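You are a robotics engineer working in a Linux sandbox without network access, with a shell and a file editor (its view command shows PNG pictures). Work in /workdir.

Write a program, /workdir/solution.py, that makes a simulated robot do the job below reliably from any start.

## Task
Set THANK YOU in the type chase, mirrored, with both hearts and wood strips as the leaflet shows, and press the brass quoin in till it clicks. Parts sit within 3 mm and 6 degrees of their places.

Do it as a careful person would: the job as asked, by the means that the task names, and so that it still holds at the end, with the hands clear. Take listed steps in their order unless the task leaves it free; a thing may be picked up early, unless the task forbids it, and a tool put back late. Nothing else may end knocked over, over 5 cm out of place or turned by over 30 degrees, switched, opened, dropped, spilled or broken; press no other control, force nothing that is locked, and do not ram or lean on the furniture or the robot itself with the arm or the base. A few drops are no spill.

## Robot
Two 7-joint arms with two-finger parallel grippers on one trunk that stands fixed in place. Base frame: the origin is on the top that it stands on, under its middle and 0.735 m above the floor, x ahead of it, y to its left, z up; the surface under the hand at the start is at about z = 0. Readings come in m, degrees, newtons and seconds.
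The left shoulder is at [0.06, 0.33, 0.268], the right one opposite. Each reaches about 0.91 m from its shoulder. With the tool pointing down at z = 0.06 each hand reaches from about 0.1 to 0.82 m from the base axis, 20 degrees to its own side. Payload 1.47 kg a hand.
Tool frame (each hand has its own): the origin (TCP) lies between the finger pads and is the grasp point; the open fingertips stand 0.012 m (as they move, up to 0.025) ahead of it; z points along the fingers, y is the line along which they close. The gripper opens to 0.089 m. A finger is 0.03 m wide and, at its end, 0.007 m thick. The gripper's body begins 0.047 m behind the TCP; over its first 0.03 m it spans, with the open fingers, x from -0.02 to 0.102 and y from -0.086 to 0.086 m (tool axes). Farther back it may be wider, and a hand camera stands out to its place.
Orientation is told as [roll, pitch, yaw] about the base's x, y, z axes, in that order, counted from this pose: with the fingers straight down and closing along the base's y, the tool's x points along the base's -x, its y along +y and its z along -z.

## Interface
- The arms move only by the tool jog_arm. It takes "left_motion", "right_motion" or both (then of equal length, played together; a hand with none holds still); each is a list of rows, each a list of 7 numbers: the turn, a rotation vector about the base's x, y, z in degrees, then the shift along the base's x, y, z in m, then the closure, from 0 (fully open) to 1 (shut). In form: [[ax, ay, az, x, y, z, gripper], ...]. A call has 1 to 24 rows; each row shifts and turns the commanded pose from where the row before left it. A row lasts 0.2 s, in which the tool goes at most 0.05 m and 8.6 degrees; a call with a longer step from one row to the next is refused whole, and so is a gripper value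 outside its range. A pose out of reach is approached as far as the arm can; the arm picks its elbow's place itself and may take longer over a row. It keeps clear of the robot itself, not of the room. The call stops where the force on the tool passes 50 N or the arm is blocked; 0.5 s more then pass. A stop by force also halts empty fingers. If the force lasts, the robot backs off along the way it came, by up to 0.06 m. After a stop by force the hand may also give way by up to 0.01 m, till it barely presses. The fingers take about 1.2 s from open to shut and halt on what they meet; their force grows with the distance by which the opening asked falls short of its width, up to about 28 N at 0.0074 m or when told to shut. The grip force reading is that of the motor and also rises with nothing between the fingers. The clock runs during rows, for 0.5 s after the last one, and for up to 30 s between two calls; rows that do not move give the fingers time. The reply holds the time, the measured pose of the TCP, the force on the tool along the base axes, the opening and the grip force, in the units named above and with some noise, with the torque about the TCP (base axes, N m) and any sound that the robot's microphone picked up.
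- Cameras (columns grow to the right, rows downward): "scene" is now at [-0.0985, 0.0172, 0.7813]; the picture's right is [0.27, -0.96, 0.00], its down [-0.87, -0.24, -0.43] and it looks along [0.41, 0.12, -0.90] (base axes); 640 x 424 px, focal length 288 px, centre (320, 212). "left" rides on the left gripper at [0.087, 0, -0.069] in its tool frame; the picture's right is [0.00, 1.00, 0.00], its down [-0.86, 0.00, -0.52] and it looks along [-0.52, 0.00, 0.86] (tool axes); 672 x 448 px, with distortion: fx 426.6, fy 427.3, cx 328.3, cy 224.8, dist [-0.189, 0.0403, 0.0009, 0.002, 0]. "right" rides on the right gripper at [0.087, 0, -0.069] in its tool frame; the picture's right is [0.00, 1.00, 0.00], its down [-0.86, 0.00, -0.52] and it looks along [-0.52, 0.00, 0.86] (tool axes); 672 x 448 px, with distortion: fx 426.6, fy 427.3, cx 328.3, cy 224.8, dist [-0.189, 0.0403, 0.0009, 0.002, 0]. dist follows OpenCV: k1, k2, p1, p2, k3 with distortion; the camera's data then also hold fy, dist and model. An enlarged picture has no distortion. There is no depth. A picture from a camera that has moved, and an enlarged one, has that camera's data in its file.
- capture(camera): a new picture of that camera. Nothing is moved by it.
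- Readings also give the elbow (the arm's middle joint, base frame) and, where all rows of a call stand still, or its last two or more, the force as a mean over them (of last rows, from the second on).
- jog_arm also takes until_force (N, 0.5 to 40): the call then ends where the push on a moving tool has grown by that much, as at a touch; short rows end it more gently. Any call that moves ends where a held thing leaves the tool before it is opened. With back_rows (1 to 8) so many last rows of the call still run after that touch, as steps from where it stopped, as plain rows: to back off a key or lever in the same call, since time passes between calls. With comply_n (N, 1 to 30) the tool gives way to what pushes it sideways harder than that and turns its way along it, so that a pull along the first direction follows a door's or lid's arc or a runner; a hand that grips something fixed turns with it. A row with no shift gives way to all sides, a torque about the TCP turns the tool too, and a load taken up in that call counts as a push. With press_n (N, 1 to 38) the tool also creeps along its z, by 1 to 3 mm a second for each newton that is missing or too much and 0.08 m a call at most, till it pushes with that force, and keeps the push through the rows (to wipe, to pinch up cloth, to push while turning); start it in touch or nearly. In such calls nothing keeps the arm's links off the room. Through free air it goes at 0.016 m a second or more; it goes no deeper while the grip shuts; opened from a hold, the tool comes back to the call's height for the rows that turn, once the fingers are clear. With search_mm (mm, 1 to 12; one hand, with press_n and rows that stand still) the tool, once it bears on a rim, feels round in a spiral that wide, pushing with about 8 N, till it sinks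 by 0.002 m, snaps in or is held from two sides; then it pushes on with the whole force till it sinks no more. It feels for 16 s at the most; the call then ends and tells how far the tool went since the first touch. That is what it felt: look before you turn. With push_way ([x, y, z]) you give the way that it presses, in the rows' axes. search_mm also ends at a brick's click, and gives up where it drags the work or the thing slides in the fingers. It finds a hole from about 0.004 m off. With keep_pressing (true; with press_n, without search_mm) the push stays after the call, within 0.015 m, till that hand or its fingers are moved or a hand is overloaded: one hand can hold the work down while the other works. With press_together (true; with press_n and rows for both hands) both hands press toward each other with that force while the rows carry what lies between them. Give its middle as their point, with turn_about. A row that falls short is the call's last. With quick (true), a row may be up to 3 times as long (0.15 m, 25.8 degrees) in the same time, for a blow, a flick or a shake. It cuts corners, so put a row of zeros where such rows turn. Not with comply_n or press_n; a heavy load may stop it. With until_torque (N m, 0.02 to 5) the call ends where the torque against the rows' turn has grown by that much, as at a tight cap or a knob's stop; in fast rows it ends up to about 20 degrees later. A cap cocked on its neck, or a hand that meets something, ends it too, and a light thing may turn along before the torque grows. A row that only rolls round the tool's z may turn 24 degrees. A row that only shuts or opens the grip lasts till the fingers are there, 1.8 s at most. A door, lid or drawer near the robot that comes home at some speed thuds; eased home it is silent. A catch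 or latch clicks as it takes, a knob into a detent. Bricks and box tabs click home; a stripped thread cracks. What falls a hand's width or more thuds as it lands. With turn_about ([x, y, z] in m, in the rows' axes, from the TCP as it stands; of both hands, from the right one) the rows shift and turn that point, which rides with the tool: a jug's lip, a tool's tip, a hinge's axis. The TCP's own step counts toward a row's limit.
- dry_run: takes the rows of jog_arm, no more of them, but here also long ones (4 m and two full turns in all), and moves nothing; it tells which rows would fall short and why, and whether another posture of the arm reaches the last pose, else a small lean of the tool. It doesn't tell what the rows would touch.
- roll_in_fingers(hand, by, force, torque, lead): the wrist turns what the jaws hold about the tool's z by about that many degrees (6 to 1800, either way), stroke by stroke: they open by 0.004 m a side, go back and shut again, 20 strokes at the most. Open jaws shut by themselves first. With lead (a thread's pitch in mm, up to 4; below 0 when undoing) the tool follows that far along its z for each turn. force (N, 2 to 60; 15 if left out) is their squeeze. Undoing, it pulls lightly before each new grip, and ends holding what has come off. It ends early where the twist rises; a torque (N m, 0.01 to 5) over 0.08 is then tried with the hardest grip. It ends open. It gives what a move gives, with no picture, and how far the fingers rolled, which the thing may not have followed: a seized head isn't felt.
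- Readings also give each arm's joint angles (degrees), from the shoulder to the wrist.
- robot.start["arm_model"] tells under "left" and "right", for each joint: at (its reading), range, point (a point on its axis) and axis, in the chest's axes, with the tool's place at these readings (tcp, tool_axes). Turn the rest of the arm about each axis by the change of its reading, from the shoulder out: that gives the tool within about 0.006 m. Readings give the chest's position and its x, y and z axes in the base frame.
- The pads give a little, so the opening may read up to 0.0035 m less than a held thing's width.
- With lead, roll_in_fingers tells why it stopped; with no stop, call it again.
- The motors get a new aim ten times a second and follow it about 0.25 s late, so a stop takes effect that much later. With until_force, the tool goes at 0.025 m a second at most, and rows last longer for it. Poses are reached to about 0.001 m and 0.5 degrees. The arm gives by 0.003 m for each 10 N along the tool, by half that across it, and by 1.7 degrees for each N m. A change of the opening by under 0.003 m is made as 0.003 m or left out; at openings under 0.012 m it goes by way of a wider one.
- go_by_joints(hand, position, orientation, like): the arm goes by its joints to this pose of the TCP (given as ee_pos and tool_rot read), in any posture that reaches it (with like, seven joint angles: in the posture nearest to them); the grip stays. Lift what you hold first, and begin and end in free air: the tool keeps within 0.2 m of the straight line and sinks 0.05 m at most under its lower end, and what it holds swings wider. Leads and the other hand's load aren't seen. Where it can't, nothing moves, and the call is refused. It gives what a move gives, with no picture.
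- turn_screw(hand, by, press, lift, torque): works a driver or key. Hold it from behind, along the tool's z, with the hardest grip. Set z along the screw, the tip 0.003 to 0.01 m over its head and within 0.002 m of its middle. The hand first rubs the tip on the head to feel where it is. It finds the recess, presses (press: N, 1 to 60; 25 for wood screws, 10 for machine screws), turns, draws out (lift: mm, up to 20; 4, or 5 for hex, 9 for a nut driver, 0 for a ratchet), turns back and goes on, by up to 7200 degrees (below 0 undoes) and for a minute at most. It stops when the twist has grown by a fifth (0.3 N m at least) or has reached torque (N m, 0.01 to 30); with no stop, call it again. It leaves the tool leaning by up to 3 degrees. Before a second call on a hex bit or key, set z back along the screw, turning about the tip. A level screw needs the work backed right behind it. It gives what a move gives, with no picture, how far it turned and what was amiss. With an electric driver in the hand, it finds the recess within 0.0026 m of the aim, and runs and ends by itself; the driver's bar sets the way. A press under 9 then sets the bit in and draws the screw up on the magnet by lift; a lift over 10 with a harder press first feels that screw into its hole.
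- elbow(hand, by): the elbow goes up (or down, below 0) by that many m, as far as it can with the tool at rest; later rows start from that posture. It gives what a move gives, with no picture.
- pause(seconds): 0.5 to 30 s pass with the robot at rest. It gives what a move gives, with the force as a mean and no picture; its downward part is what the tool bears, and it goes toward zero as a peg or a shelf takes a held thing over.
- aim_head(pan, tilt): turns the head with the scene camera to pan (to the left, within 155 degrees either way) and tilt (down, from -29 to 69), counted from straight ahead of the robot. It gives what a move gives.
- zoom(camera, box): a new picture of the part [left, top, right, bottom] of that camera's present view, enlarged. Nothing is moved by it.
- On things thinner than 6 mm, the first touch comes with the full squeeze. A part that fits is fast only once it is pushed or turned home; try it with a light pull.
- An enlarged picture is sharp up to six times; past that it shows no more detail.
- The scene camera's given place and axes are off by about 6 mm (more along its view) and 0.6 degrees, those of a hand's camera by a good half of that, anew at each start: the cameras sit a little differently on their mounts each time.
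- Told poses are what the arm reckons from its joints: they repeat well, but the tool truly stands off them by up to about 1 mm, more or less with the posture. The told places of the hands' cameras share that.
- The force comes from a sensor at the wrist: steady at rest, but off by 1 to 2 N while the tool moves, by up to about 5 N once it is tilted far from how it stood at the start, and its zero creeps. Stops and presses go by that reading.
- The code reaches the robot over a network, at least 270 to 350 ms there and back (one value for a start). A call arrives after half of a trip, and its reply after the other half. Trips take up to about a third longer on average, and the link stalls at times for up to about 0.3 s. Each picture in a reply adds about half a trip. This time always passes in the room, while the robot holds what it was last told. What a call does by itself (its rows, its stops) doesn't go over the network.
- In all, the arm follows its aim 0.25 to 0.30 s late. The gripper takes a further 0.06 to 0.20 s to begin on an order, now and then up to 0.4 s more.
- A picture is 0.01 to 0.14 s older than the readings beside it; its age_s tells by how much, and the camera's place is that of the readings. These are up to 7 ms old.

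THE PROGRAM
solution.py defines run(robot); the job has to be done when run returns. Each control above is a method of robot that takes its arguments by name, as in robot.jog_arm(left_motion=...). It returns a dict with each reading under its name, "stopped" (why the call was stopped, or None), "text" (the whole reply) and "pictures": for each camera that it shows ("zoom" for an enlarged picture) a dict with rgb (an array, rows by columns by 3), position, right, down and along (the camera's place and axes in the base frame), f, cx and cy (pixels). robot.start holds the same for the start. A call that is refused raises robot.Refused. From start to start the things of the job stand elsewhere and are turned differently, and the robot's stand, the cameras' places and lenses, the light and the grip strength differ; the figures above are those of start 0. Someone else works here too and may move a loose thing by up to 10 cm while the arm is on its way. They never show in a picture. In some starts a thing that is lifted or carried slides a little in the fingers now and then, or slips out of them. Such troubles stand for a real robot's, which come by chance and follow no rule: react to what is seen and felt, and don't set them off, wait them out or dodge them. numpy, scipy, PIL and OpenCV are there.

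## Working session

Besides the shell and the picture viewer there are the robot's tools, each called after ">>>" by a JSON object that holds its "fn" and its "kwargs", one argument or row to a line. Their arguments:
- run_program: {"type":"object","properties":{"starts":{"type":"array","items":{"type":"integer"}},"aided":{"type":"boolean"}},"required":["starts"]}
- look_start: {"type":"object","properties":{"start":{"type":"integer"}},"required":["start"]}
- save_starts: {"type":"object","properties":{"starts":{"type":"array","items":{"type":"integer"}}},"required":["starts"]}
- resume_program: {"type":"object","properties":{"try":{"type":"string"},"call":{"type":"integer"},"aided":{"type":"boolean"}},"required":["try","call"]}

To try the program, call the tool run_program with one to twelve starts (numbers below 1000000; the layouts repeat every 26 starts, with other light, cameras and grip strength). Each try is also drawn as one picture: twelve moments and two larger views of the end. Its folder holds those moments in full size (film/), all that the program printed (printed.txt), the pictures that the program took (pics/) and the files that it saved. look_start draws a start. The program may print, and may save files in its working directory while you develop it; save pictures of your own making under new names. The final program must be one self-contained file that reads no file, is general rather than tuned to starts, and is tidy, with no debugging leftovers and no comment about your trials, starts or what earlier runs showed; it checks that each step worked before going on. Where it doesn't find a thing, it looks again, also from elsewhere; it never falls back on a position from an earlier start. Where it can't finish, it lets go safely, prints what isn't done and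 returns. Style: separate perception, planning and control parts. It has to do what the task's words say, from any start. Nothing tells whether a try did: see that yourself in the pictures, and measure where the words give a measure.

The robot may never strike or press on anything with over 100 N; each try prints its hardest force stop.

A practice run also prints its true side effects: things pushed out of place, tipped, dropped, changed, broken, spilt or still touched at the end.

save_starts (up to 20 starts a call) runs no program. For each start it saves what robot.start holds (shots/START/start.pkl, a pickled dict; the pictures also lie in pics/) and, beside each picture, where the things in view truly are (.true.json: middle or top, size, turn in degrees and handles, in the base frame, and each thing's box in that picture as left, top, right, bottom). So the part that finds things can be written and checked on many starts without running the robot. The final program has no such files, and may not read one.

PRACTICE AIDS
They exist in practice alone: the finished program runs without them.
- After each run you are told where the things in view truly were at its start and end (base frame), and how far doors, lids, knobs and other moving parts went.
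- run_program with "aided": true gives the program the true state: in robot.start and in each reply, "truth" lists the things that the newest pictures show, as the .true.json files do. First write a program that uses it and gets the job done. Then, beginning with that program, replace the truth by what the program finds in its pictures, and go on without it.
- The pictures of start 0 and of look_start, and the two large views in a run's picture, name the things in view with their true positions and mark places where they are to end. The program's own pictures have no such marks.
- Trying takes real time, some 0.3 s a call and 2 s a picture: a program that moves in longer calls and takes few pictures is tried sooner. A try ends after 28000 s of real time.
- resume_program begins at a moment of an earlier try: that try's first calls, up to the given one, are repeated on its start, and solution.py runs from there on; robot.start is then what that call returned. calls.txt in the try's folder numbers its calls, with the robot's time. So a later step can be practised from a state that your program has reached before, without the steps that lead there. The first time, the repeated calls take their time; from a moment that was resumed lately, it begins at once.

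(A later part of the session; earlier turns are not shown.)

```bash
cd /workdir; ls runs | tail -5; ls runs/025_start1; grep -v '^    feel' runs/025_start1/log.txt | cut -c1-220 | head -150
```

```text
023_start1
023_start3
024_start2
025_start1
025_start2
calls.txt
film
film.png
log.txt
pics
printed.txt
solution.py
v050.pkl
v059.pkl
v066.pkl
v074.pkl
v078.pkl
v085.pkl
v093.pkl
v097.pkl
v103.pkl
v111.pkl
v115.pkl
v124.pkl
v131.pkl
v137.pkl
v145.pkl
v159.pkl
v175.pkl
v182.pkl
v190.pkl
v196.pkl
v205.pkl
v209.pkl
v216.pkl
v221.pkl
v224.pkl
v230.pkl
v233.pkl
v235.pkl
v236.pkl
v252.pkl
v261.pkl
v264.pkl
v270.pkl
v271.pkl
v277.pkl
v281.pkl
v288.pkl
v295.pkl
v301.pkl
v309.pkl
v312.pkl
v318.pkl
v326.pkl
v339.pkl
v346.pkl
v354.pkl
v358.pkl
v365.pkl
v373.pkl
v376.pkl
v383.pkl
v391.pkl
v397.pkl
v406.pkl
v411.pkl
v420.pkl
v427.pkl
v433.pkl
v438.pkl
v445.pkl
v461.pkl
v468.pkl
v473.pkl
v476.pkl
v482.pkl
v486.pkl
v493.pkl
v498.pkl
v501.pkl
v511.pkl
v521.pkl
v544.pkl
v554.pkl
v565.pkl
v590.pkl
v601.pkl
v611.pkl
v633.pkl
v643.pkl
v653.pkl
v664.pkl
v688.pkl
stock 46 missing ['strip'] stands ['[701.4 6.4 179.9]', '[539.2 -322.1 -90.2]'] K:0.89 corr [1.3 -14.8 -0.1 -0.8 -0.1 -0.5] err ..h type:6...wood f:4heart :5y type:4o type:5u type:4heart :4wood f:539.type l:6
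stock 50 missing [] stands ['[701.4 6.4 179.9]', '[539.2 -322.1 -90.2]'] K:0.89 corr [1.3 -14.8 -0.1 -0.8 -0.1 -0.5] err ..h type:6...wood f:4heart :5y type:4o type:5u type:4heart :4wood f:5.type l:6
T 50 r 2.9 from [95, 68, 10] t0
  held 66 [0.3 0.1 -0.1 -0.0 0.7 0.0] 0.79
  seated 74 T [-0.3 -0.2 0.8] 0.4 0.99
H 74 r 1.6 from [396, -529, 10] t0
  held 85 [0.5 -0.0 0.6 0.0 -0.0 -0.0] 0.67
  seated 93 H [-0.3 -0.2 1.3] 0.7 0.87
A 93 r 0.6 from [336, 16, 10] t0
  held 103 [-0.0 -0.1 0.8 -0.0 0.1 0.1] 0.73
  seated 111 A [0.8 -0.3 0.8] 0.3 0.97
N 111 r 4.2 from [135, -423, 10] t0 to [262, -81] t0 lean 30
  held 124 [0.0 -0.3 0.5 0.0 -0.0 0.2] 0.66
N 128 r 0.1 from [262, -81, 10] t0
  held 137 [0.4 -0.0 -0.0 0.0 0.2 0.0] 0.63
  seated 145 N [0.9 -0.1 0.8] 0.4 0.84
K 145 l 4.7 from [88, -27, 10] t0 to [287, -81] t0 lean 15
K 159 r 5.4 from [85, -26, 10] t0 to [287, -81] t0 lean 15
  held 182 [-0.0 1.3 0.0 0.6 -0.0 0.0] 0.47
K 186 r 1.0 from [287, -80, 10] t0
  held 196 [1.1 -0.0 0.3 0.0 0.7 0.0] 0.62
  seated 205 K [0.9 -0.1 1.0] 0.3 0.69
strip 205 r 0.9 from [207, 6, 6] t0
  held 216 [0.2 -0.0 -0.2 -0.0 0.0 0.2] 0.78
  seated 221 strip [-0.0 -8.7 0.3] 0.8 0.96
  seated 230 strip [0.0 0.0 0.0] UNSEEN
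  seated 233 strip [0.0 0.0 0.0] UNSEEN
  seated 235 strip [0.0 0.0 0.0] UNSEEN
>> 235 Setback: the strip does not lie in its place.
  seated 236 K [0.9 -0.1 1.0] UNSEEN
  seated 236 N [0.5 0.6 0.2] 0.4 0.87
  seated 236 A [0.7 0.4 0.3] 0.5 0.99
  seated 236 H [-0.3 -0.2 1.3] UNSEEN
  seated 236 T [0.1 0.1 0.8] 0.6 0.89
  FALLEN 236 strip ('[311.9 -239.3 24.8]', 20, 58, np.float64(0.9)) [([0.312, -0.241, 0.014], 19.0, 0)]
strip 236 l 7.5 from [312, -239, 25] t58 to [212, -35] t40 lean 32
>> 256 Setback: the fingers did not get hold of the strip.
  seated 261 K [0.6 -0.0 0.8] 1.9 0.85
  seated 261 N [0.4 -0.0 0.7] 0.7 0.85
  seated 261 A [0.5 -0.0 0.8] 0.7 0.98
  seated 261 H [-0.3 -0.2 1.3] UNSEEN
  seated 261 T [0.2 -0.0 1.1] 0.8 0.99
  FALLEN 261 strip ('[314.3 -242.2 17.3]', 19, 2, np.float64(0.99)) [([0.313, -0.242, 0.014], 19.0, 0)]
  seated 270 strip [-0.4 -5.8 -0.9] 3.2 0.71
  seated 277 strip [-0.4 0.0 -0.3] 1.3 0.67
heart 277 l 4.1 from [203, -396, 10] t0 to [262, -81] t0 lean 30
  held 288 [-0.1 -0.3 0.8 0.1 -0.0 -0.1] 0.80
heart 292 l 0.9 from [262, -80, 10] t0
  held 301 [0.9 -0.0 0.3 0.0 -0.1 0.0] 0.82
  seated 309 heart [0.1 -0.4 0.4] 0.4 0.97
Y 309 l 0.7 from [158, -143, 10] t0
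  held 318 [-0.2 -0.1 -0.3 -0.0 -0.1 -0.1] 0.77
  seated 326 Y [-0.4 0.1 0.3] 0.3 0.97
O 326 r 0.2 from [350, -437, 10] t0
  held 346 [0.0 -0.1 0.8 0.0 0.0 0.1] 0.70
  seated 354 O [0.8 -0.4 0.9] 0.4 0.87
U 354 r 0.7 from [154, 136, 10] t0
  held 365 [0.6 -0.0 0.5 -0.0 0.2 0.1] 0.69
  seated 373 U [1.2 -0.5 0.7] 0.4 0.81
heart 373 r 4.8 from [122, -257, 10] t0 to [237, -81] t0 lean 30
  held 383 [-0.0 2.0 -4.5 11.7 0.0 -0.0] 0.39
heart 387 r 0.5 from [236, -81, 10] t0
  held 397 [0.4 0.0 0.0 0.0 0.1 -0.0] 0.68
  seated 406 heart [0.7 -0.3 0.7] 0.4 0.74
strip 406 r 2.2 from [139, -531, 6] t0 to [237, -81] t0 lean 0
  held 420 [0.7 0.1 -0.4 -0.0 -0.1 0.2] 0.77
strip 424 r 0.6 from [237, -80, 6] t0
  held 433 [0.1 -0.1 0.0 0.0 0.1 0.2] 0.78
>> 435 Setback: the strip does not go down.
  held 438 [-0.1 0.1 -0.2 0.0 0.0 0.1] 0.82
  seated 445 heart [0.3 0.3 0.9] 0.1 0.97
  seated 445 U [1.2 -0.5 0.7] UNSEEN
  seated 445 O [0.6 0.5 0.6] 0.3 0.96
  seated 445 Y [-0.4 0.1 0.3] UNSEEN
  seated 445 heart [0.4 0.6 0.0] 0.3 1.00
strip 445 l 0.7 from [237, -81, 6] t0
  held 468 [0.7 0.0 -0.2 0.0 0.1 0.0] 0.75
  seated 473 strip [0.5 -11.8 -1.1] 1.4 1.00
  seated 482 strip [2.0 0.3 -0.0] 1.6 0.72
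quoin 482 l 1.5 from [437, 109, 8] t0
  held 493 [0.4 -0.0 -0.8 0.0 -1.2 -0.0] 0.96
  seated 498 quoin [0.6 -0.8 1.3] 0.9 0.98
   press 504 12 [0.5 -55.2 50.8] [-1.9, 5.5, 11.9] False
   ! 505 jog_arm heard: snap
   press 505 22 [0.3 -55.6 49.7] [-4.7, 11.6, 23.5] False
   press 506 30 [0.3 -55.6 49.7] [-6.7, 15.8, 31.2] False
   press 507 38 [0.2 -55.5 49.7] [-8.7, 20.3, 38.8] False
>> 507 Setback: the quoin did not click.
>> 508 Setback: the left hand did not get there: it fell short.
   press 514 12 [0.9 -56.2 49.7] [-3.1, 7.2, 11.6] False
   press 515 22 [0.9 -56.2 49.6] [-6.0, 13.7, 23.2] False
   press 516 30 [0.9 -56.1 49.6] [-7.8, 18.1, 30.9] False
   press 517 38 [0.9 -56.0 49.6] [-9.6, 22.3, 38.6] False
>> 517 Setback: the quoin did not click.
>> 518 Setback: the left hand did not get there: it fell short.
   press 524 12 [0.4 -56.6 49.5] [-3.1, 7.6, 11.7] False
   press 525 22 [0.3 -56.6 49.4] [-6.1, 14.4, 23.4] False
   press 526 30 [0.3 -56.5 49.4] [-7.9, 18.6, 31.0] False
   press 527 38 [0.3 -56.5 49.4] [-9.8, 22.8, 38.8] False
>> 527 Setback: the quoin did not click.
>> 528 Setback: the left hand did not get there: it fell short.
   press 547 12 [0.1 -57.0 49.8] [-4.3, -2.8, 12.3] False
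   press 548 22 [0.0 -56.9 49.7] [-7.5, -4.8, 21.0] False
   press 549 30 [0.0 -56.9 49.7] [-11.4, -7.7, 32.8] False
   press 550 38 [0.0 -56.9 49.7] [-11.1, -9.7, 37.9] False
>> 550 Setback: the quoin did not click.
>> 551 Setback: the right hand did not get there: it fell short.
   press 557 12 [0.3 -57.4 49.9] [-4.4, -2.3, 12.0] False
   press 558 22 [0.3 -57.4 49.9] [-7.6, -4.5, 21.1] False
   press 559 30 [0.2 -57.4 49.9] [-10.7, -6.6, 29.8] False
   press 560 38 [0.2 -57.4 49.9] [-13.9, -8.4, 38.6] False
>> 560 Setback: the quoin did not click.
>> 561 Setback: the right hand did not get there: it fell short.
   press 568 12 [0.4 -56.7 49.7] [-4.3, -2.4, 12.7] False
   press 569 22 [0.4 -56.8 49.6] [-7.7, -4.9, 22.1] False
   press 570 30 [0.4 -56.8 49.6] [-10.4, -6.1, 28.4] False
   press 571 38 [0.3 -56.8 49.6] [-14.3, -8.1, 37.9] False
>> 571 Setback: the quoin did not click.
>> 572 Setback: the right hand did not get there: it fell short.
   press 593 12 [0.4 -56.6 49.8] [-2.6, 6.5, 11.6] False
   press 594 22 [0.3 -56.6 49.8] [-5.8, 11.1, 21.9] False
   press 595 30 [0.3 -56.5 49.7] [-8.5, 14.9, 30.2] False
   press 596 38 [0.2 -56.4 49.7] [-11.1, 18.6, 38.3] False
>> 596 Setback: the quoin did not click.
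>> 597 Setback: the left hand did not get there: it fell short.
   press 604 12 [0.8 -56.4 49.6] [-2.9, 7.5, 11.6] False
   press 605 22 [0.8 -56.3 49.5] [-5.7, 13.9, 23.2] False
   press 606 30 [0.8 -56.3 49.5] [-7.7, 18.1, 30.8] False
   press 607 38 [0.7 -56.2 49.5] [-9.7, 22.3, 38.5] False
>> 607 Setback: the quoin did not click.
>> 608 Setback: the left hand did not get there: it fell short.
   press 614 12 [0.4 -56.4 49.8] [-3.0, 7.6, 11.8] False
   press 615 22 [0.5 -56.3 49.7] [-5.4, 12.9, 21.6] False
   press 616 30 [0.5 -56.3 49.7] [-7.8, 18.2, 30.9] False
   press 617 38 [0.5 -56.2 49.7] [-9.6, 22.5, 38.6] False
>> 617 Setback: the quoin did not click.
>> 618 Setback: the left hand did not get there: it fell short.
   press 636 12 [-0.0 -56.8 49.9] [-4.9, -2.4, 12.0] False
   press 637 22 [-0.0 -56.8 49.8] [-8.2, -4.5, 21.0] False
   press 638 30 [-0.1 -56.8 49.8] [-11.4, -6.6, 30.0] False
   press 639 38 [-0.2 -56.9 49.8] [-14.4, -8.7, 38.8] False
>> 639 Setback: the quoin did not click.
>> 640 Setback: the right hand did not get there: it fell short.
   press 646 12 [-0.4 -56.7 49.8] [-4.2, -2.7, 12.2] False
   press 647 22 [-0.5 -56.6 49.7] [-7.3, -4.8, 20.9] False
   press 648 30 [-0.5 -56.7 49.7] [-8.0, -7.7, 28.9] False
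   press 649 38 [-0.5 -56.7 49.7] [-11.2, -9.8, 37.8] False
>> 649 Setback: the quoin did not click.
>> 650 Setback: the right hand did not get there: it fell short.
   press 656 12 [0.3 -57.1 49.8] [-4.7, -2.6, 12.0] False
```

```bash
cd /workdir; cat src/42_job.py
```

```text
# =============================================================================
# Control: the job
# =============================================================================

TOUCH = 2.0             # newtons
PRESSING_FORCES = (12, 22, 30, 38)
MOST_STEPS = 120
MOST_SETBACKS = 30


class Typesetter(Scout):
    """Works through the leaflet. Each step is chosen from the state of things, so any step can be tried again."""

    def __init__(self, robot):
        super().__init__(robot)
        self.held, self.grip = None, None
        self.locked = False

    # ---- taking and letting go ----

    def in_hand(self):
        return Thing(self.held.shape, self.arm.pose @ inverse(self.grip.tool))

    def rise(self):
        """Go up to where the hand and what it holds pass over everything."""
        arm = self.arm
        if self.held:
            arm.lift(self.planner.floor + 10 * MM - self.in_hand().bottom)
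        else:
            height = self.planner.floor + 20 * MM - apply(arm.pose, finger_ends(arm.opening))[:, 2].min()
            if height > 8 * MM:
                arm.jog(shifted(arm.aim, *way_up(arm.pose) * height / way_up(arm.pose)[2]))

    def check_grip(self):
        if not -4 * MM < self.arm.opening - self.grip.width < 2 * MM:
            raise Slip(f"the hand does not hold the {self.held.shape.name} as it should")

    def release(self):
        """Let go of the held part, which is then loose where the hand had it."""
        self.held.pose = self.in_hand().pose
        if self.arm.holds_something:
            self.arm.set_opening(self.arm.opening + 5 * MM)
        self.held = None

    def pick_up(self, transfer):
        """Take a part, unless a close look calls for a new plan; tell whether it was taken."""
        part, hand, grip, planned = transfer.part, transfer.goal.hand, transfer.goal.grip, transfer.part.pose
        with self.attempt(hand, part.likenesses()[transfer.turned] @ grip.tool):
            self.travel(hand, transfer.posture, grip.opening)
        arm = self.arm
        if not self.world.note_part(arm.look(), part, [arm.fingers]):
            self.world.lost[part] = tilt_of(part.pose) > DEG
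            raise Setback(f"the {part.shape.name} is not where it was")
        taken = Thing(part.shape, part.likenesses()[transfer.turned])
        if (apart(part.pose, planned) > 0.01 or abs(part.pose - planned).max() > 0.15
                or self.planner.reach_among(self.world.around(part), hand, taken, grip, arm.posture)[0] is None):
            return False
        tool = taken.pose @ grip.tool
        with self.attempt(hand, tool):
            arm.jog(shifted(tool, *way_up(tool) * 0.026))
            if arm.feel(-way_up(tool) * 0.026, TOUCH) and arm.pose[2, 3] > tool[2, 3] + 2 * MM:
                self.world.lost[part] = True
                raise Setback(f"something is in the way of the fingers at the {part.shape.name}")
            arm.set_opening(0.0)
            if not -4 * MM < arm.opening - grip.width < 2 * MM:
                arm.set_opening(max(grip.opening, arm.opening + 5 * MM))
                self.world.lost[part] = True
                raise Setback(f"the fingers did not get hold of the {part.shape.name}")
        self.held, self.grip, part.pose = part, grip, taken.pose
        self.rise()
        self.check_grip()
        return True

    def carry(self, goal):
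        """Bring the held part over a goal, see how it sits in the fingers, and return the view from there."""
        arm, shape = self.arm, self.held.shape
        route = self.planner.carrying_route(shape, goal, arm.posture)
        if not route:
            raise Setback(f"there is no way to carry the {shape.name}")
        arm.follow(route)
        view = arm.look()
        if not arm.holds_something:
            raise Slip(f"the {shape.name} has slipped out")
        seen = locate_held(view, shape, arm.pose, self.grip.tool, arm.fingers)
        self.grip = Grip(inverse(seen.pose) @ arm.pose, self.grip.width)
        return view

    def lower_to(self, height):
        """Lower the held part until it is at a height or meets something; tell how far above the height it is."""
        self.arm.feel((0, 0, height - Thing(self.held.shape, self.arm.aim @ inverse(self.grip.tool)).bottom), TOUCH)
        return self.in_hand().bottom - height

    def set_down(self, goal):
        part, arm = self.held, self.arm
        with self.attempt(goal.hand, goal.pose @ goal.grip.tool):
            view = self.carry(goal)
            self.world.note_loose(view, goal.pose[:3, 3], [arm.fingers, self.in_hand()], but=part)
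            arm.jog(shifted(goal.pose @ self.grip.tool, z=self.planner.floor))
            if self.lower_to(-2 * MM) > 12 * MM:
                raise Setback(f"something is in the way of the {part.shape.name}")
        self.release()
        self.rise()
        if tilt_of(goal.pose) < DEG:
            part.pose = level(part.pose)
        else:
            self.world.lost[part] = True

    def put_aside(self):
        """Deal with a part that a setback has left in the hand, or that has fallen out of it."""
        if self.arm.holds_something:
            goal = self.planner.aside(self.held, self.arm.hand, self.grip, self.arm.posture)
            if not goal:
                raise Failure(f"there is no place to put the {self.held.shape.name} down")
            self.set_down(goal)
        else:
            self.world.lost[self.held] = True
            self.release()

    # ---- filling the chase ----

    def slide_in(self, slot):
        """Lower a block beside its place and slide it up to the block before it and to the line behind."""
        arm, chase = self.arm, self.world.chase.pose
        along, back = (chase[:3, axis] * (ENTRY_GAP + 3.5 * MM) for axis in (0, 1))
        last = SLOTS[SLOTS.index(slot) + 1].shape is STRIP
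        if self.lower_to(CHASE_RIM + 3 * MM if last else CHASE_FLOOR + 1.5 * MM) > 2.5 * MM:
            raise Setback(f"something is in the way of the {slot.shape.name}")
        arm.feel(along, TOUCH, 0.5 * MM)
        if last and self.lower_to(CHASE_FLOOR + 1.5 * MM) > 2.5 * MM:
            raise Setback(f"the {slot.shape.name} does not fit in at the end of its line")
        arm.feel(back, TOUCH, 0.5 * MM)

    def seat(self, goal):
        part, arm, world, slot = self.held, self.arm, self.world, goal.slot
        with self.attempt(goal.hand, world.chase.pose @ goal.pose @ goal.grip.tool):
            view = self.carry(goal)
        slid = as_vector(self.grip.tool @ inverse(goal.grip.tool))
        if abs(slid[:3]).max() > 3 * MM or abs(slid[3:]).max() > 5 * DEG:
            raise Setback(f"the {part.shape.name} has shifted in the fingers")
        planned, world.lost[world.chase] = world.chase.pose, False
        if not world.note_chase(view, [arm.fingers, self.in_hand()]) or abs(world.chase.pose - planned).max() > 0.02:
            raise Setback("the chase is not where it was")
        entry = world.in_chase(Thing(part.shape, goal.pose))
        world.lost[world.chase] = False
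        with self.attempt(goal.hand, entry.pose @ goal.grip.tool):
            arm.jog(shifted(entry.pose @ self.grip.tool, z=ABOVE_PARTS - entry.bottom))
            if slot.shape.glyph:
                self.slide_in(slot)
            if entry.bottom > CHASE_FLOOR + MM:
                short = self.lower_to(entry.bottom)
            else:
                short = self.lower_to(CHASE_FLOOR - 3 * MM) - 3 * MM
            if short > (8 * MM if slot.shape is QUOIN else 3 * MM):
                raise Setback(f"the {part.shape.name} does not go down")
        self.release()
        self.rise()
        world.loose.remove(part)
        world.seated[slot] = Thing(part.shape, level(inverse(world.chase.pose) @ part.pose, max(short, 0) + CHASE_FLOOR))
        self.inspect(slot)

    def inspect(self, slot):
        """Check that the part in a slot lies there as it should."""
        world = self.world
        for view in itertools.chain([self.arm.look()], itertools.islice(self.views_of(world.in_chase(slot).centre), 2)):
            if world.note_chase(view, [self.arm.fingers]) and world.note_seated(view, slot, [self.arm.fingers]):
                if lies_in(slot, world.seated[slot]):
                    return
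                break
        world.unseat(slot)
        raise Setback(f"the {slot.shape.name} does not lie in its place")

    def bring(self, slot):
        """Bring a part to a slot or nearer to it, or clear the chase of a stray one."""
        world = self.world
        strays = [part for part in world.loose if world.over_chase(part.centre)]
        if len(strays) == 1 and strays[0].shape is slot.shape:
            if slot.shape is STRIP and world.adopt(slot, strays[0]):
                return
            strays = []
        transfer = self.planner.staged_transfer(strays[-1], []) if strays else self.planner.transfer(slot, self.arm.hand)
        if not transfer:
            world.lost.update({part: True for part in strays or world.loose if strays or part.shape is slot.shape})
            raise Setback(f"no hand can bring the {slot.shape.name}")
        if self.pick_up(transfer):
            (self.seat if transfer.goal.slot else self.set_down)(transfer.goal)

    def push_home(self, slot):
        touch = self.planner.touch(slot, self.arm.hand)
        if not touch:
            raise Failure(f"no hand can push the {slot.shape.name} home")
        with self.attempt(touch.hand, self.world.chase.pose @ touch.start):
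            self.travel(touch.hand, touch.posture, touch.opening)
            self.world.lost[self.world.chase] = False
            if not self.world.note_chase(self.arm.look(), [self.arm.fingers]):
                raise Setback("the chase is not where it was")
            start, end = self.world.chase.pose @ touch.start, self.world.chase.pose @ touch.end
            (self.push_strip if slot.shape is STRIP else self.press_quoin)(start, end)
        self.rise()
        self.world.seated[slot] = Thing(slot.shape, slot.pose)
        self.inspect(slot)

    def push_strip(self, start, end):
        arm, way = self.arm, unit(end[:3, 3] - start[:3, 3])
        arm.jog(shifted(start, z=0.022))
        if arm.feel((0, 0, -0.022), TOUCH) and arm.pose[2, 3] > start[2, 3] + 3 * MM:
            raise Setback("the finger does not get behind the strip")
        arm.jog(shifted(end, *way * 3 * MM + [0, 0, arm.aim[2, 3] - end[2, 3]]), MM, 4.0)
        arm.jog(shifted(arm.aim, *-way * 2 * MM))

    def press_quoin(self, start, end):
        arm = self.arm
        arm.jog(start)
        arm.feel((0, 0, end[2, 3] - start[2, 3] - 2 * MM), TOUCH, MM)
        self.locked = any("click" in arm.press(force) for force in PRESSING_FORCES)
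        if not self.locked:
            raise Setback("the quoin did not click")

    # ---- the whole job ----

    def is_done(self, slot):
        part = self.world.seated.get(slot)
        if not part or slot.shape is QUOIN:
            return bool(part) and self.locked
        return slot.shape is not STRIP or misplacement(slot, part)[0][1] > -2 * MM

    def step(self):
        """Do the next thing that needs doing."""
        world, slot = self.world, next(slot for slot in SLOTS if not self.is_done(slot))
        if not world.stands:
            return self.prepare()
        if self.arm.holds_something or not self.held:
            self.rise()
        if self.held:
            return self.put_aside()
        if not world.chase or world.missing():
            return self.survey()
        if world.lost:
            return self.search(next(iter(world.lost)))
        return self.push_home(slot) if slot in world.seated else self.bring(slot)

    def work(self):
        setbacks = 0
        for _ in range(MOST_STEPS):
            if all(map(self.is_done, SLOTS)):
                return
            try:
                self.step()
            except Setback as setback:
                setbacks += 1
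                print(f"Setback: {setback}.")
                if setbacks > MOST_SETBACKS:
                    break
        raise Failure("too much has gone wrong")

    def clear_hands(self):
        """Put down whatever is still held, and take the hand away."""
        with contextlib.suppress(Setback):
            if self.held and self.arm.holds_something:
                self.lower_to(-2 * MM)
        with contextlib.suppress(Setback):
            if self.held:
                self.release()
            if self.world.stands:
                self.rise()
                self.park()


def run(robot):
    typesetter = Typesetter(robot)
    try:
        typesetter.work()
        print("The type is set and the quoin has clicked.")
    except Failure as failure:
        undone = ", ".join(slot.shape.name for slot in SLOTS if not typesetter.is_done(slot))
        print(f"Stopped, as {failure}. Not done: {undone}.")
    typesetter.clear_hands()
```

```bash
cd /workdir; grep -v '^    feel' runs/025_start2/log.txt | cut -c1-200 | head -150; grep -n -i 'snap\|click' runs/025_start*/calls.txt runs/025_start*/printed.txt | cut -c1-300 | head
```

```text
stock 45 missing [] stands ['[537.0 -15.6 -90.5]', '[699.3 310.6 179.6]']  corr [-10.5 5.1 -4.2 0.3 0.5 -0.4] err type c:4..a type:9.k type:7wood f:5.y type:4....brass :6type l:5
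T 45 l 4.0 from [113, 200, 10] t0 to [288, -92] t0 lean 30
  held 61 [0.0 0.7 1.1 -0.2 -0.0 0.0] 0.62
T 65 l 0.5 from [289, -92, 10] t0
  held 74 [0.5 0.1 -0.2 0.0 0.4 -0.0] 0.88
  seated 82 T [0.4 0.1 0.8] 0.2 0.98
H 82 l 0.7 from [354, -66, 10] t0
  held 93 [0.4 -0.0 0.2 -0.0 -0.0 0.0] 0.82
  seated 101 H [0.5 0.2 0.5] 0.3 0.93
A 101 r 0.5 from [88, 124, 10] t0
A 117 r 0.5 from [96, 117, 14] t0
  held 124 [-0.4 -2.8 1.1 0.1 0.4 -0.1] 0.84
>> 126 Setback: something is in the way of the A.
  held 129 [0.3 -0.1 -0.2 -0.0 -0.2 -0.0] 0.86
  seated 136 H [0.5 0.2 0.5] UNSEEN
  seated 136 T [0.4 0.1 0.8] UNSEEN
A 136 r 0.8 from [138, 158, 10] t0
  held 146 [-0.8 2.7 -0.3 -0.1 -0.1 -0.1] 0.80
>> 148 Setback: something is in the way of the A.
  held 151 [0.6 0.1 0.6 -0.0 -0.1 -0.1] 0.85
  seated 158 H [0.5 0.2 0.5] UNSEEN
  seated 158 T [0.4 0.1 0.8] UNSEEN
A 158 r 2.6 from [113, 184, 10] t0 to [338, -92] t0 lean 0
  held 168 [-0.9 2.7 0.6 -0.1 -0.1 -0.0] 0.82
A 172 l 0.9 from [338, -91, 10] t0
  held 195 [-0.7 -0.0 -0.4 -0.0 0.1 -0.0] 0.86
  seated 203 A [-0.3 -0.2 0.3] 0.6 0.95
N 203 l 0.5 from [250, -39, 10] t0
  held 212 [-0.9 0.0 -0.5 0.0 0.1 0.0] 0.77
  seated 220 N [-0.3 -0.0 0.1] 0.3 0.81
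K 220 l 0.2 from [308, 357, 10] t0
  held 230 [0.0 -0.1 -0.3 0.0 0.5 0.0] 0.70
  seated 239 K [0.8 0.1 0.7] 0.3 0.82
strip 239 l 2.0 from [259, -242, 6] t0
  held 250 [-0.6 0.0 -1.6 0.0 0.0 -0.1] 0.83
  seated 255 strip [-1.3 -10.8 -1.4] 0.4 1.00
  seated 264 strip [0.0 0.0 0.1] 1.2 0.68
heart 264 l 0.3 from [184, -50, 10] t0
  held 273 [-0.8 -0.0 -0.7 -0.0 0.3 -0.0] 0.86
  seated 281 heart [-0.3 -0.1 -0.0] 0.2 0.99
>> 281 Setback: no hand can bring the Y.
Y 284 l 2.8 from [424, 269, 10] t0 to [263, -92] t0 lean 0
  held 296 [-0.0 -0.6 -0.1 -0.1 -0.0 -0.1] 0.95
Y 300 l 0.7 from [263, -92, 10] t0
  held 309 [0.5 -0.1 -0.5 -0.0 0.5 0.1] 0.95
  seated 317 Y [0.3 0.1 0.2] 0.4 0.85
O 317 l 0.7 from [170, -133, 10] t0
  held 326 [-1.0 -0.1 -0.7 -0.0 0.8 -0.1] 0.82
  seated 334 O [-0.0 -0.0 0.2] 0.2 0.92
U 334 r 0.6 from [361, -4, 10] t0
  held 356 [-0.6 -2.8 0.6 0.1 0.4 -0.1] 0.72
>> 358 Setback: something is in the way of the U.
  held 361 [0.2 -0.1 -0.1 0.0 0.0 -0.1] 0.87
  seated 368 O [-0.0 -0.0 0.2] UNSEEN
  seated 368 Y [0.3 0.1 0.2] UNSEEN
  seated 368 heart [1.9 -1.0 3.5] 0.3 0.93
  FALLEN 370 heart None [([0.275, 0.072, 0.02], -88.0, 0)]
  FALLEN 372 heart ('[281.7 76.0 28.1]', -88, 3, np.float64(0.72)) [([0.275, 0.072, 0.02], -88.0, 0)]
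O 372 l 2.3 from [273, 139, 18] t0 to [263, -92] t0 lean 0
  held 394 [1.7 -0.0 -1.2 -0.0 -0.8 0.0] 0.79
Y 398 l 1.9 from [274, 106, 18] t0 to [213, -17] t0 lean 0
Y 401 l 2.5 from [274, 102, 17] t1 to [213, -17] t0 lean 1
  held 411 [-0.2 0.0 -2.7 0.0 -0.0 -0.0] 0.88
heart 415 l 0.3 from [282, 76, 28] t3
>> 418 Setback: the heart is not where it was.
  FALLEN 421 heart ('[273.7 72.6 17.6]', -88, 1, np.float64(0.91)) [([0.274, 0.072, 0.02], -88.0, 0)]
heart 421 l 0.5 from [274, 73, 18] t1
  held 430 [-1.1 -0.0 -2.1 -0.0 0.5 -0.0] 0.88
  seated 438 heart [-0.3 -0.0 -0.1] 0.4 0.99
Y 438 l 0.3 from [212, -18, 10] t0
  held 447 [-1.0 -0.0 -3.9 0.0 2.6 0.0] 0.89
>> 447 Setback: the Y has shifted in the fingers.
  held 450 [0.1 0.0 0.1 0.0 0.0 0.0] 0.99
Y 454 l 0.2 from [138, 83, 10] t0
  held 463 [-0.2 -0.1 -0.3 -0.0 -0.2 -0.1] 0.83
  seated 471 Y [-0.4 -0.2 0.1] 0.4 0.97
O 471 l 0.7 from [263, -94, 10] t0
  held 480 [-0.4 -0.1 -0.3 -0.0 0.4 -0.1] 0.82
  seated 488 O [0.6 0.0 0.4] 0.1 0.92
U 488 l 0.7 from [341, -22, 10] t0
  held 497 [-0.7 -0.1 -0.4 -0.0 0.4 -0.1] 0.74
  seated 505 U [-0.3 -0.2 0.1] 0.4 0.87
heart 505 r 1.4 from [370, -169, 10] t0
   ! 524 go_by_joints stopped (right hand): the held thing left the tool; the commanded pose is now the measured one
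   ! posture 524 [47.6 10.4 1.2 127.9 0.4 41.7 -50.7] [-21.1 -18.1 1.3 24.7 0.3 -6.5 -28.1]
>> 524 Setback: the right hand did not get there: stopped (right hand): the held thing left the tool; the commanded pose is now the measured one.
heart 528 r 1.2 from [342, -173, 10] t0
  held 538 [0.7 -2.7 4.6 0.1 0.2 -0.0] 0.75
>> 538 Setback: the heart has shifted in the fingers.
  held 540 [-0.3 -0.2 0.1 0.0 0.5 -0.1] 0.89
heart 544 l 0.8 from [338, -16, 10] t0
  held 566 [0.3 -0.0 0.2 -0.0 0.1 -0.0] 0.82
  seated 575 heart [0.5 -0.3 0.7] 0.6 0.95
strip 575 r 2.8 from [195, 319, 6] t0
>> 589 Setback: go_by_joints was refused: it found no way there; nothing moved.
strip 589 r 2.7 from [195, 319, 6] t0
>> 590 Setback: go_by_joints was refused: it found no way there; nothing moved.
strip 590 r 4.5 from [195, 319, 6] t0 to [313, -142] t0 lean 0
  held 599 [-3.8 -2.6 -1.1 0.1 5.1 0.1] 0.66
strip 603 r 1.3 from [313, -142, 6] t0
  held 612 [-0.1 -2.9 1.8 0.1 2.4 -0.1] 0.89
  seated 620 strip [-0.6 -13.0 3.6] 0.9 0.96
  seated 629 strip [0.1 -0.7 1.4] 1.1 0.98
quoin 629 l 0.3 from [372, 338, 8] t0
  held 651 [-0.5 0.0 -1.0 0.0 1.2 -0.0] 0.97
  seated 656 quoin [-0.8 -0.7 1.0] 0.5 0.99
   press 662 12 [-0.2 -55.9 50.4] [-1.2, 3.6, 13.1] False
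   ! 663 jog_arm heard: snap
   press 663 22 [-0.5 -56.0 49.5] [-1.9, 8.5, 20.4] False
   press 664 30 [-0.4 -56.0 49.4] [-4.5, 11.7, 29.4] False
   press 665 38 [-0.4 -55.9 49.4] [-6.3, 13.5, 35.5] False
>> 665 Setback: the quoin did not click.
>> 666 Setback: the left hand did not get there: it fell short.
   press 672 12 [-0.7 -56.8 49.5] [-2.8, 4.6, 12.0] False
   press 673 22 [-0.6 -56.7 49.5] [-6.1, 8.8, 24.0] False
   press 674 30 [-0.6 -56.7 49.4] [-7.9, 10.8, 30.3] False
   press 675 38 [-0.6 -56.7 49.4] [-9.5, 13.1, 36.4] False
>> 675 Setback: the quoin did not click.
>> 676 Setback: the left hand did not get there: it fell short.
   press 697 12 [-0.9 -56.2 49.9] [-1.7, -4.9, 10.4] False
   press 698 22 [-1.0 -56.2 49.8] [-3.9, -11.5, 23.4] False
   press 699 30 [-1.0 -56.2 49.8] [-5.0, -14.9, 30.1] False
   press 700 38 [-1.0 -56.1 49.8] [-6.6, -19.2, 38.5] False
>> 700 Setback: the quoin did not click.
>> 701 Setback: the right hand did not get there: it fell short.
   press 707 12 [-1.0 -56.5 49.8] [-1.6, -4.3, 10.6] False
   press 708 22 [-1.1 -56.5 49.7] [-4.0, -10.7, 23.5] False
   press 709 30 [-1.1 -56.5 49.7] [-4.9, -13.9, 30.1] False
   press 710 38 [-1.2 -56.5 49.7] [-6.0, -18.3, 38.5] False
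>> 710 Setback: the quoin did not click.
>> 711 Setback: the right hand did not get there: it fell short.
   press 717 12 [-0.9 -56.5 49.9] [-1.4, -4.0, 10.7] False
   press 718 22 [-1.0 -56.6 49.8] [-4.0, -10.8, 23.4] False
   press 719 30 [-1.1 -56.7 49.8] [-5.2, -14.0, 29.7] False
   press 720 38 [-1.1 -56.8 49.8] [-6.5, -18.1, 38.2] False
>> 720 Setback: the quoin did not click.
>> 721 Setback: the right hand did not get there: it fell short.
   press 727 12 [-0.7 -56.4 49.6] [-2.4, -5.5, 13.5] False
   press 728 22 [-0.7 -56.4 49.6] [-4.2, -9.4, 21.9] False
   press 729 30 [-0.8 -56.3 49.6] [-5.8, -14.1, 31.5] False
   press 730 38 [-0.8 -56.3 49.5] [-7.4, -17.4, 38.2] False
>> 730 Setback: the quoin did not click.
>> 731 Setback: the right hand did not get there: it fell short.
   press 750 12 [-0.7 -55.8 49.7] [-2.2, 4.4, 12.0] False
   press 751 22 [-0.6 -55.8 49.7] [-5.0, 7.2, 21.2] False
   press 752 30 [-0.6 -55.8 49.6] [-7.8, 10.1, 30.1] False
   press 753 38 [-0.5 -55.8 49.6] [-9.5, 12.0, 36.5] False
>> 753 Setback: the quoin did not click.
>> 754 Setback: the left hand did not get there: it fell short.
   press 760 12 [-1.0 -56.0 49.4] [-2.4, 4.6, 12.0] False
```

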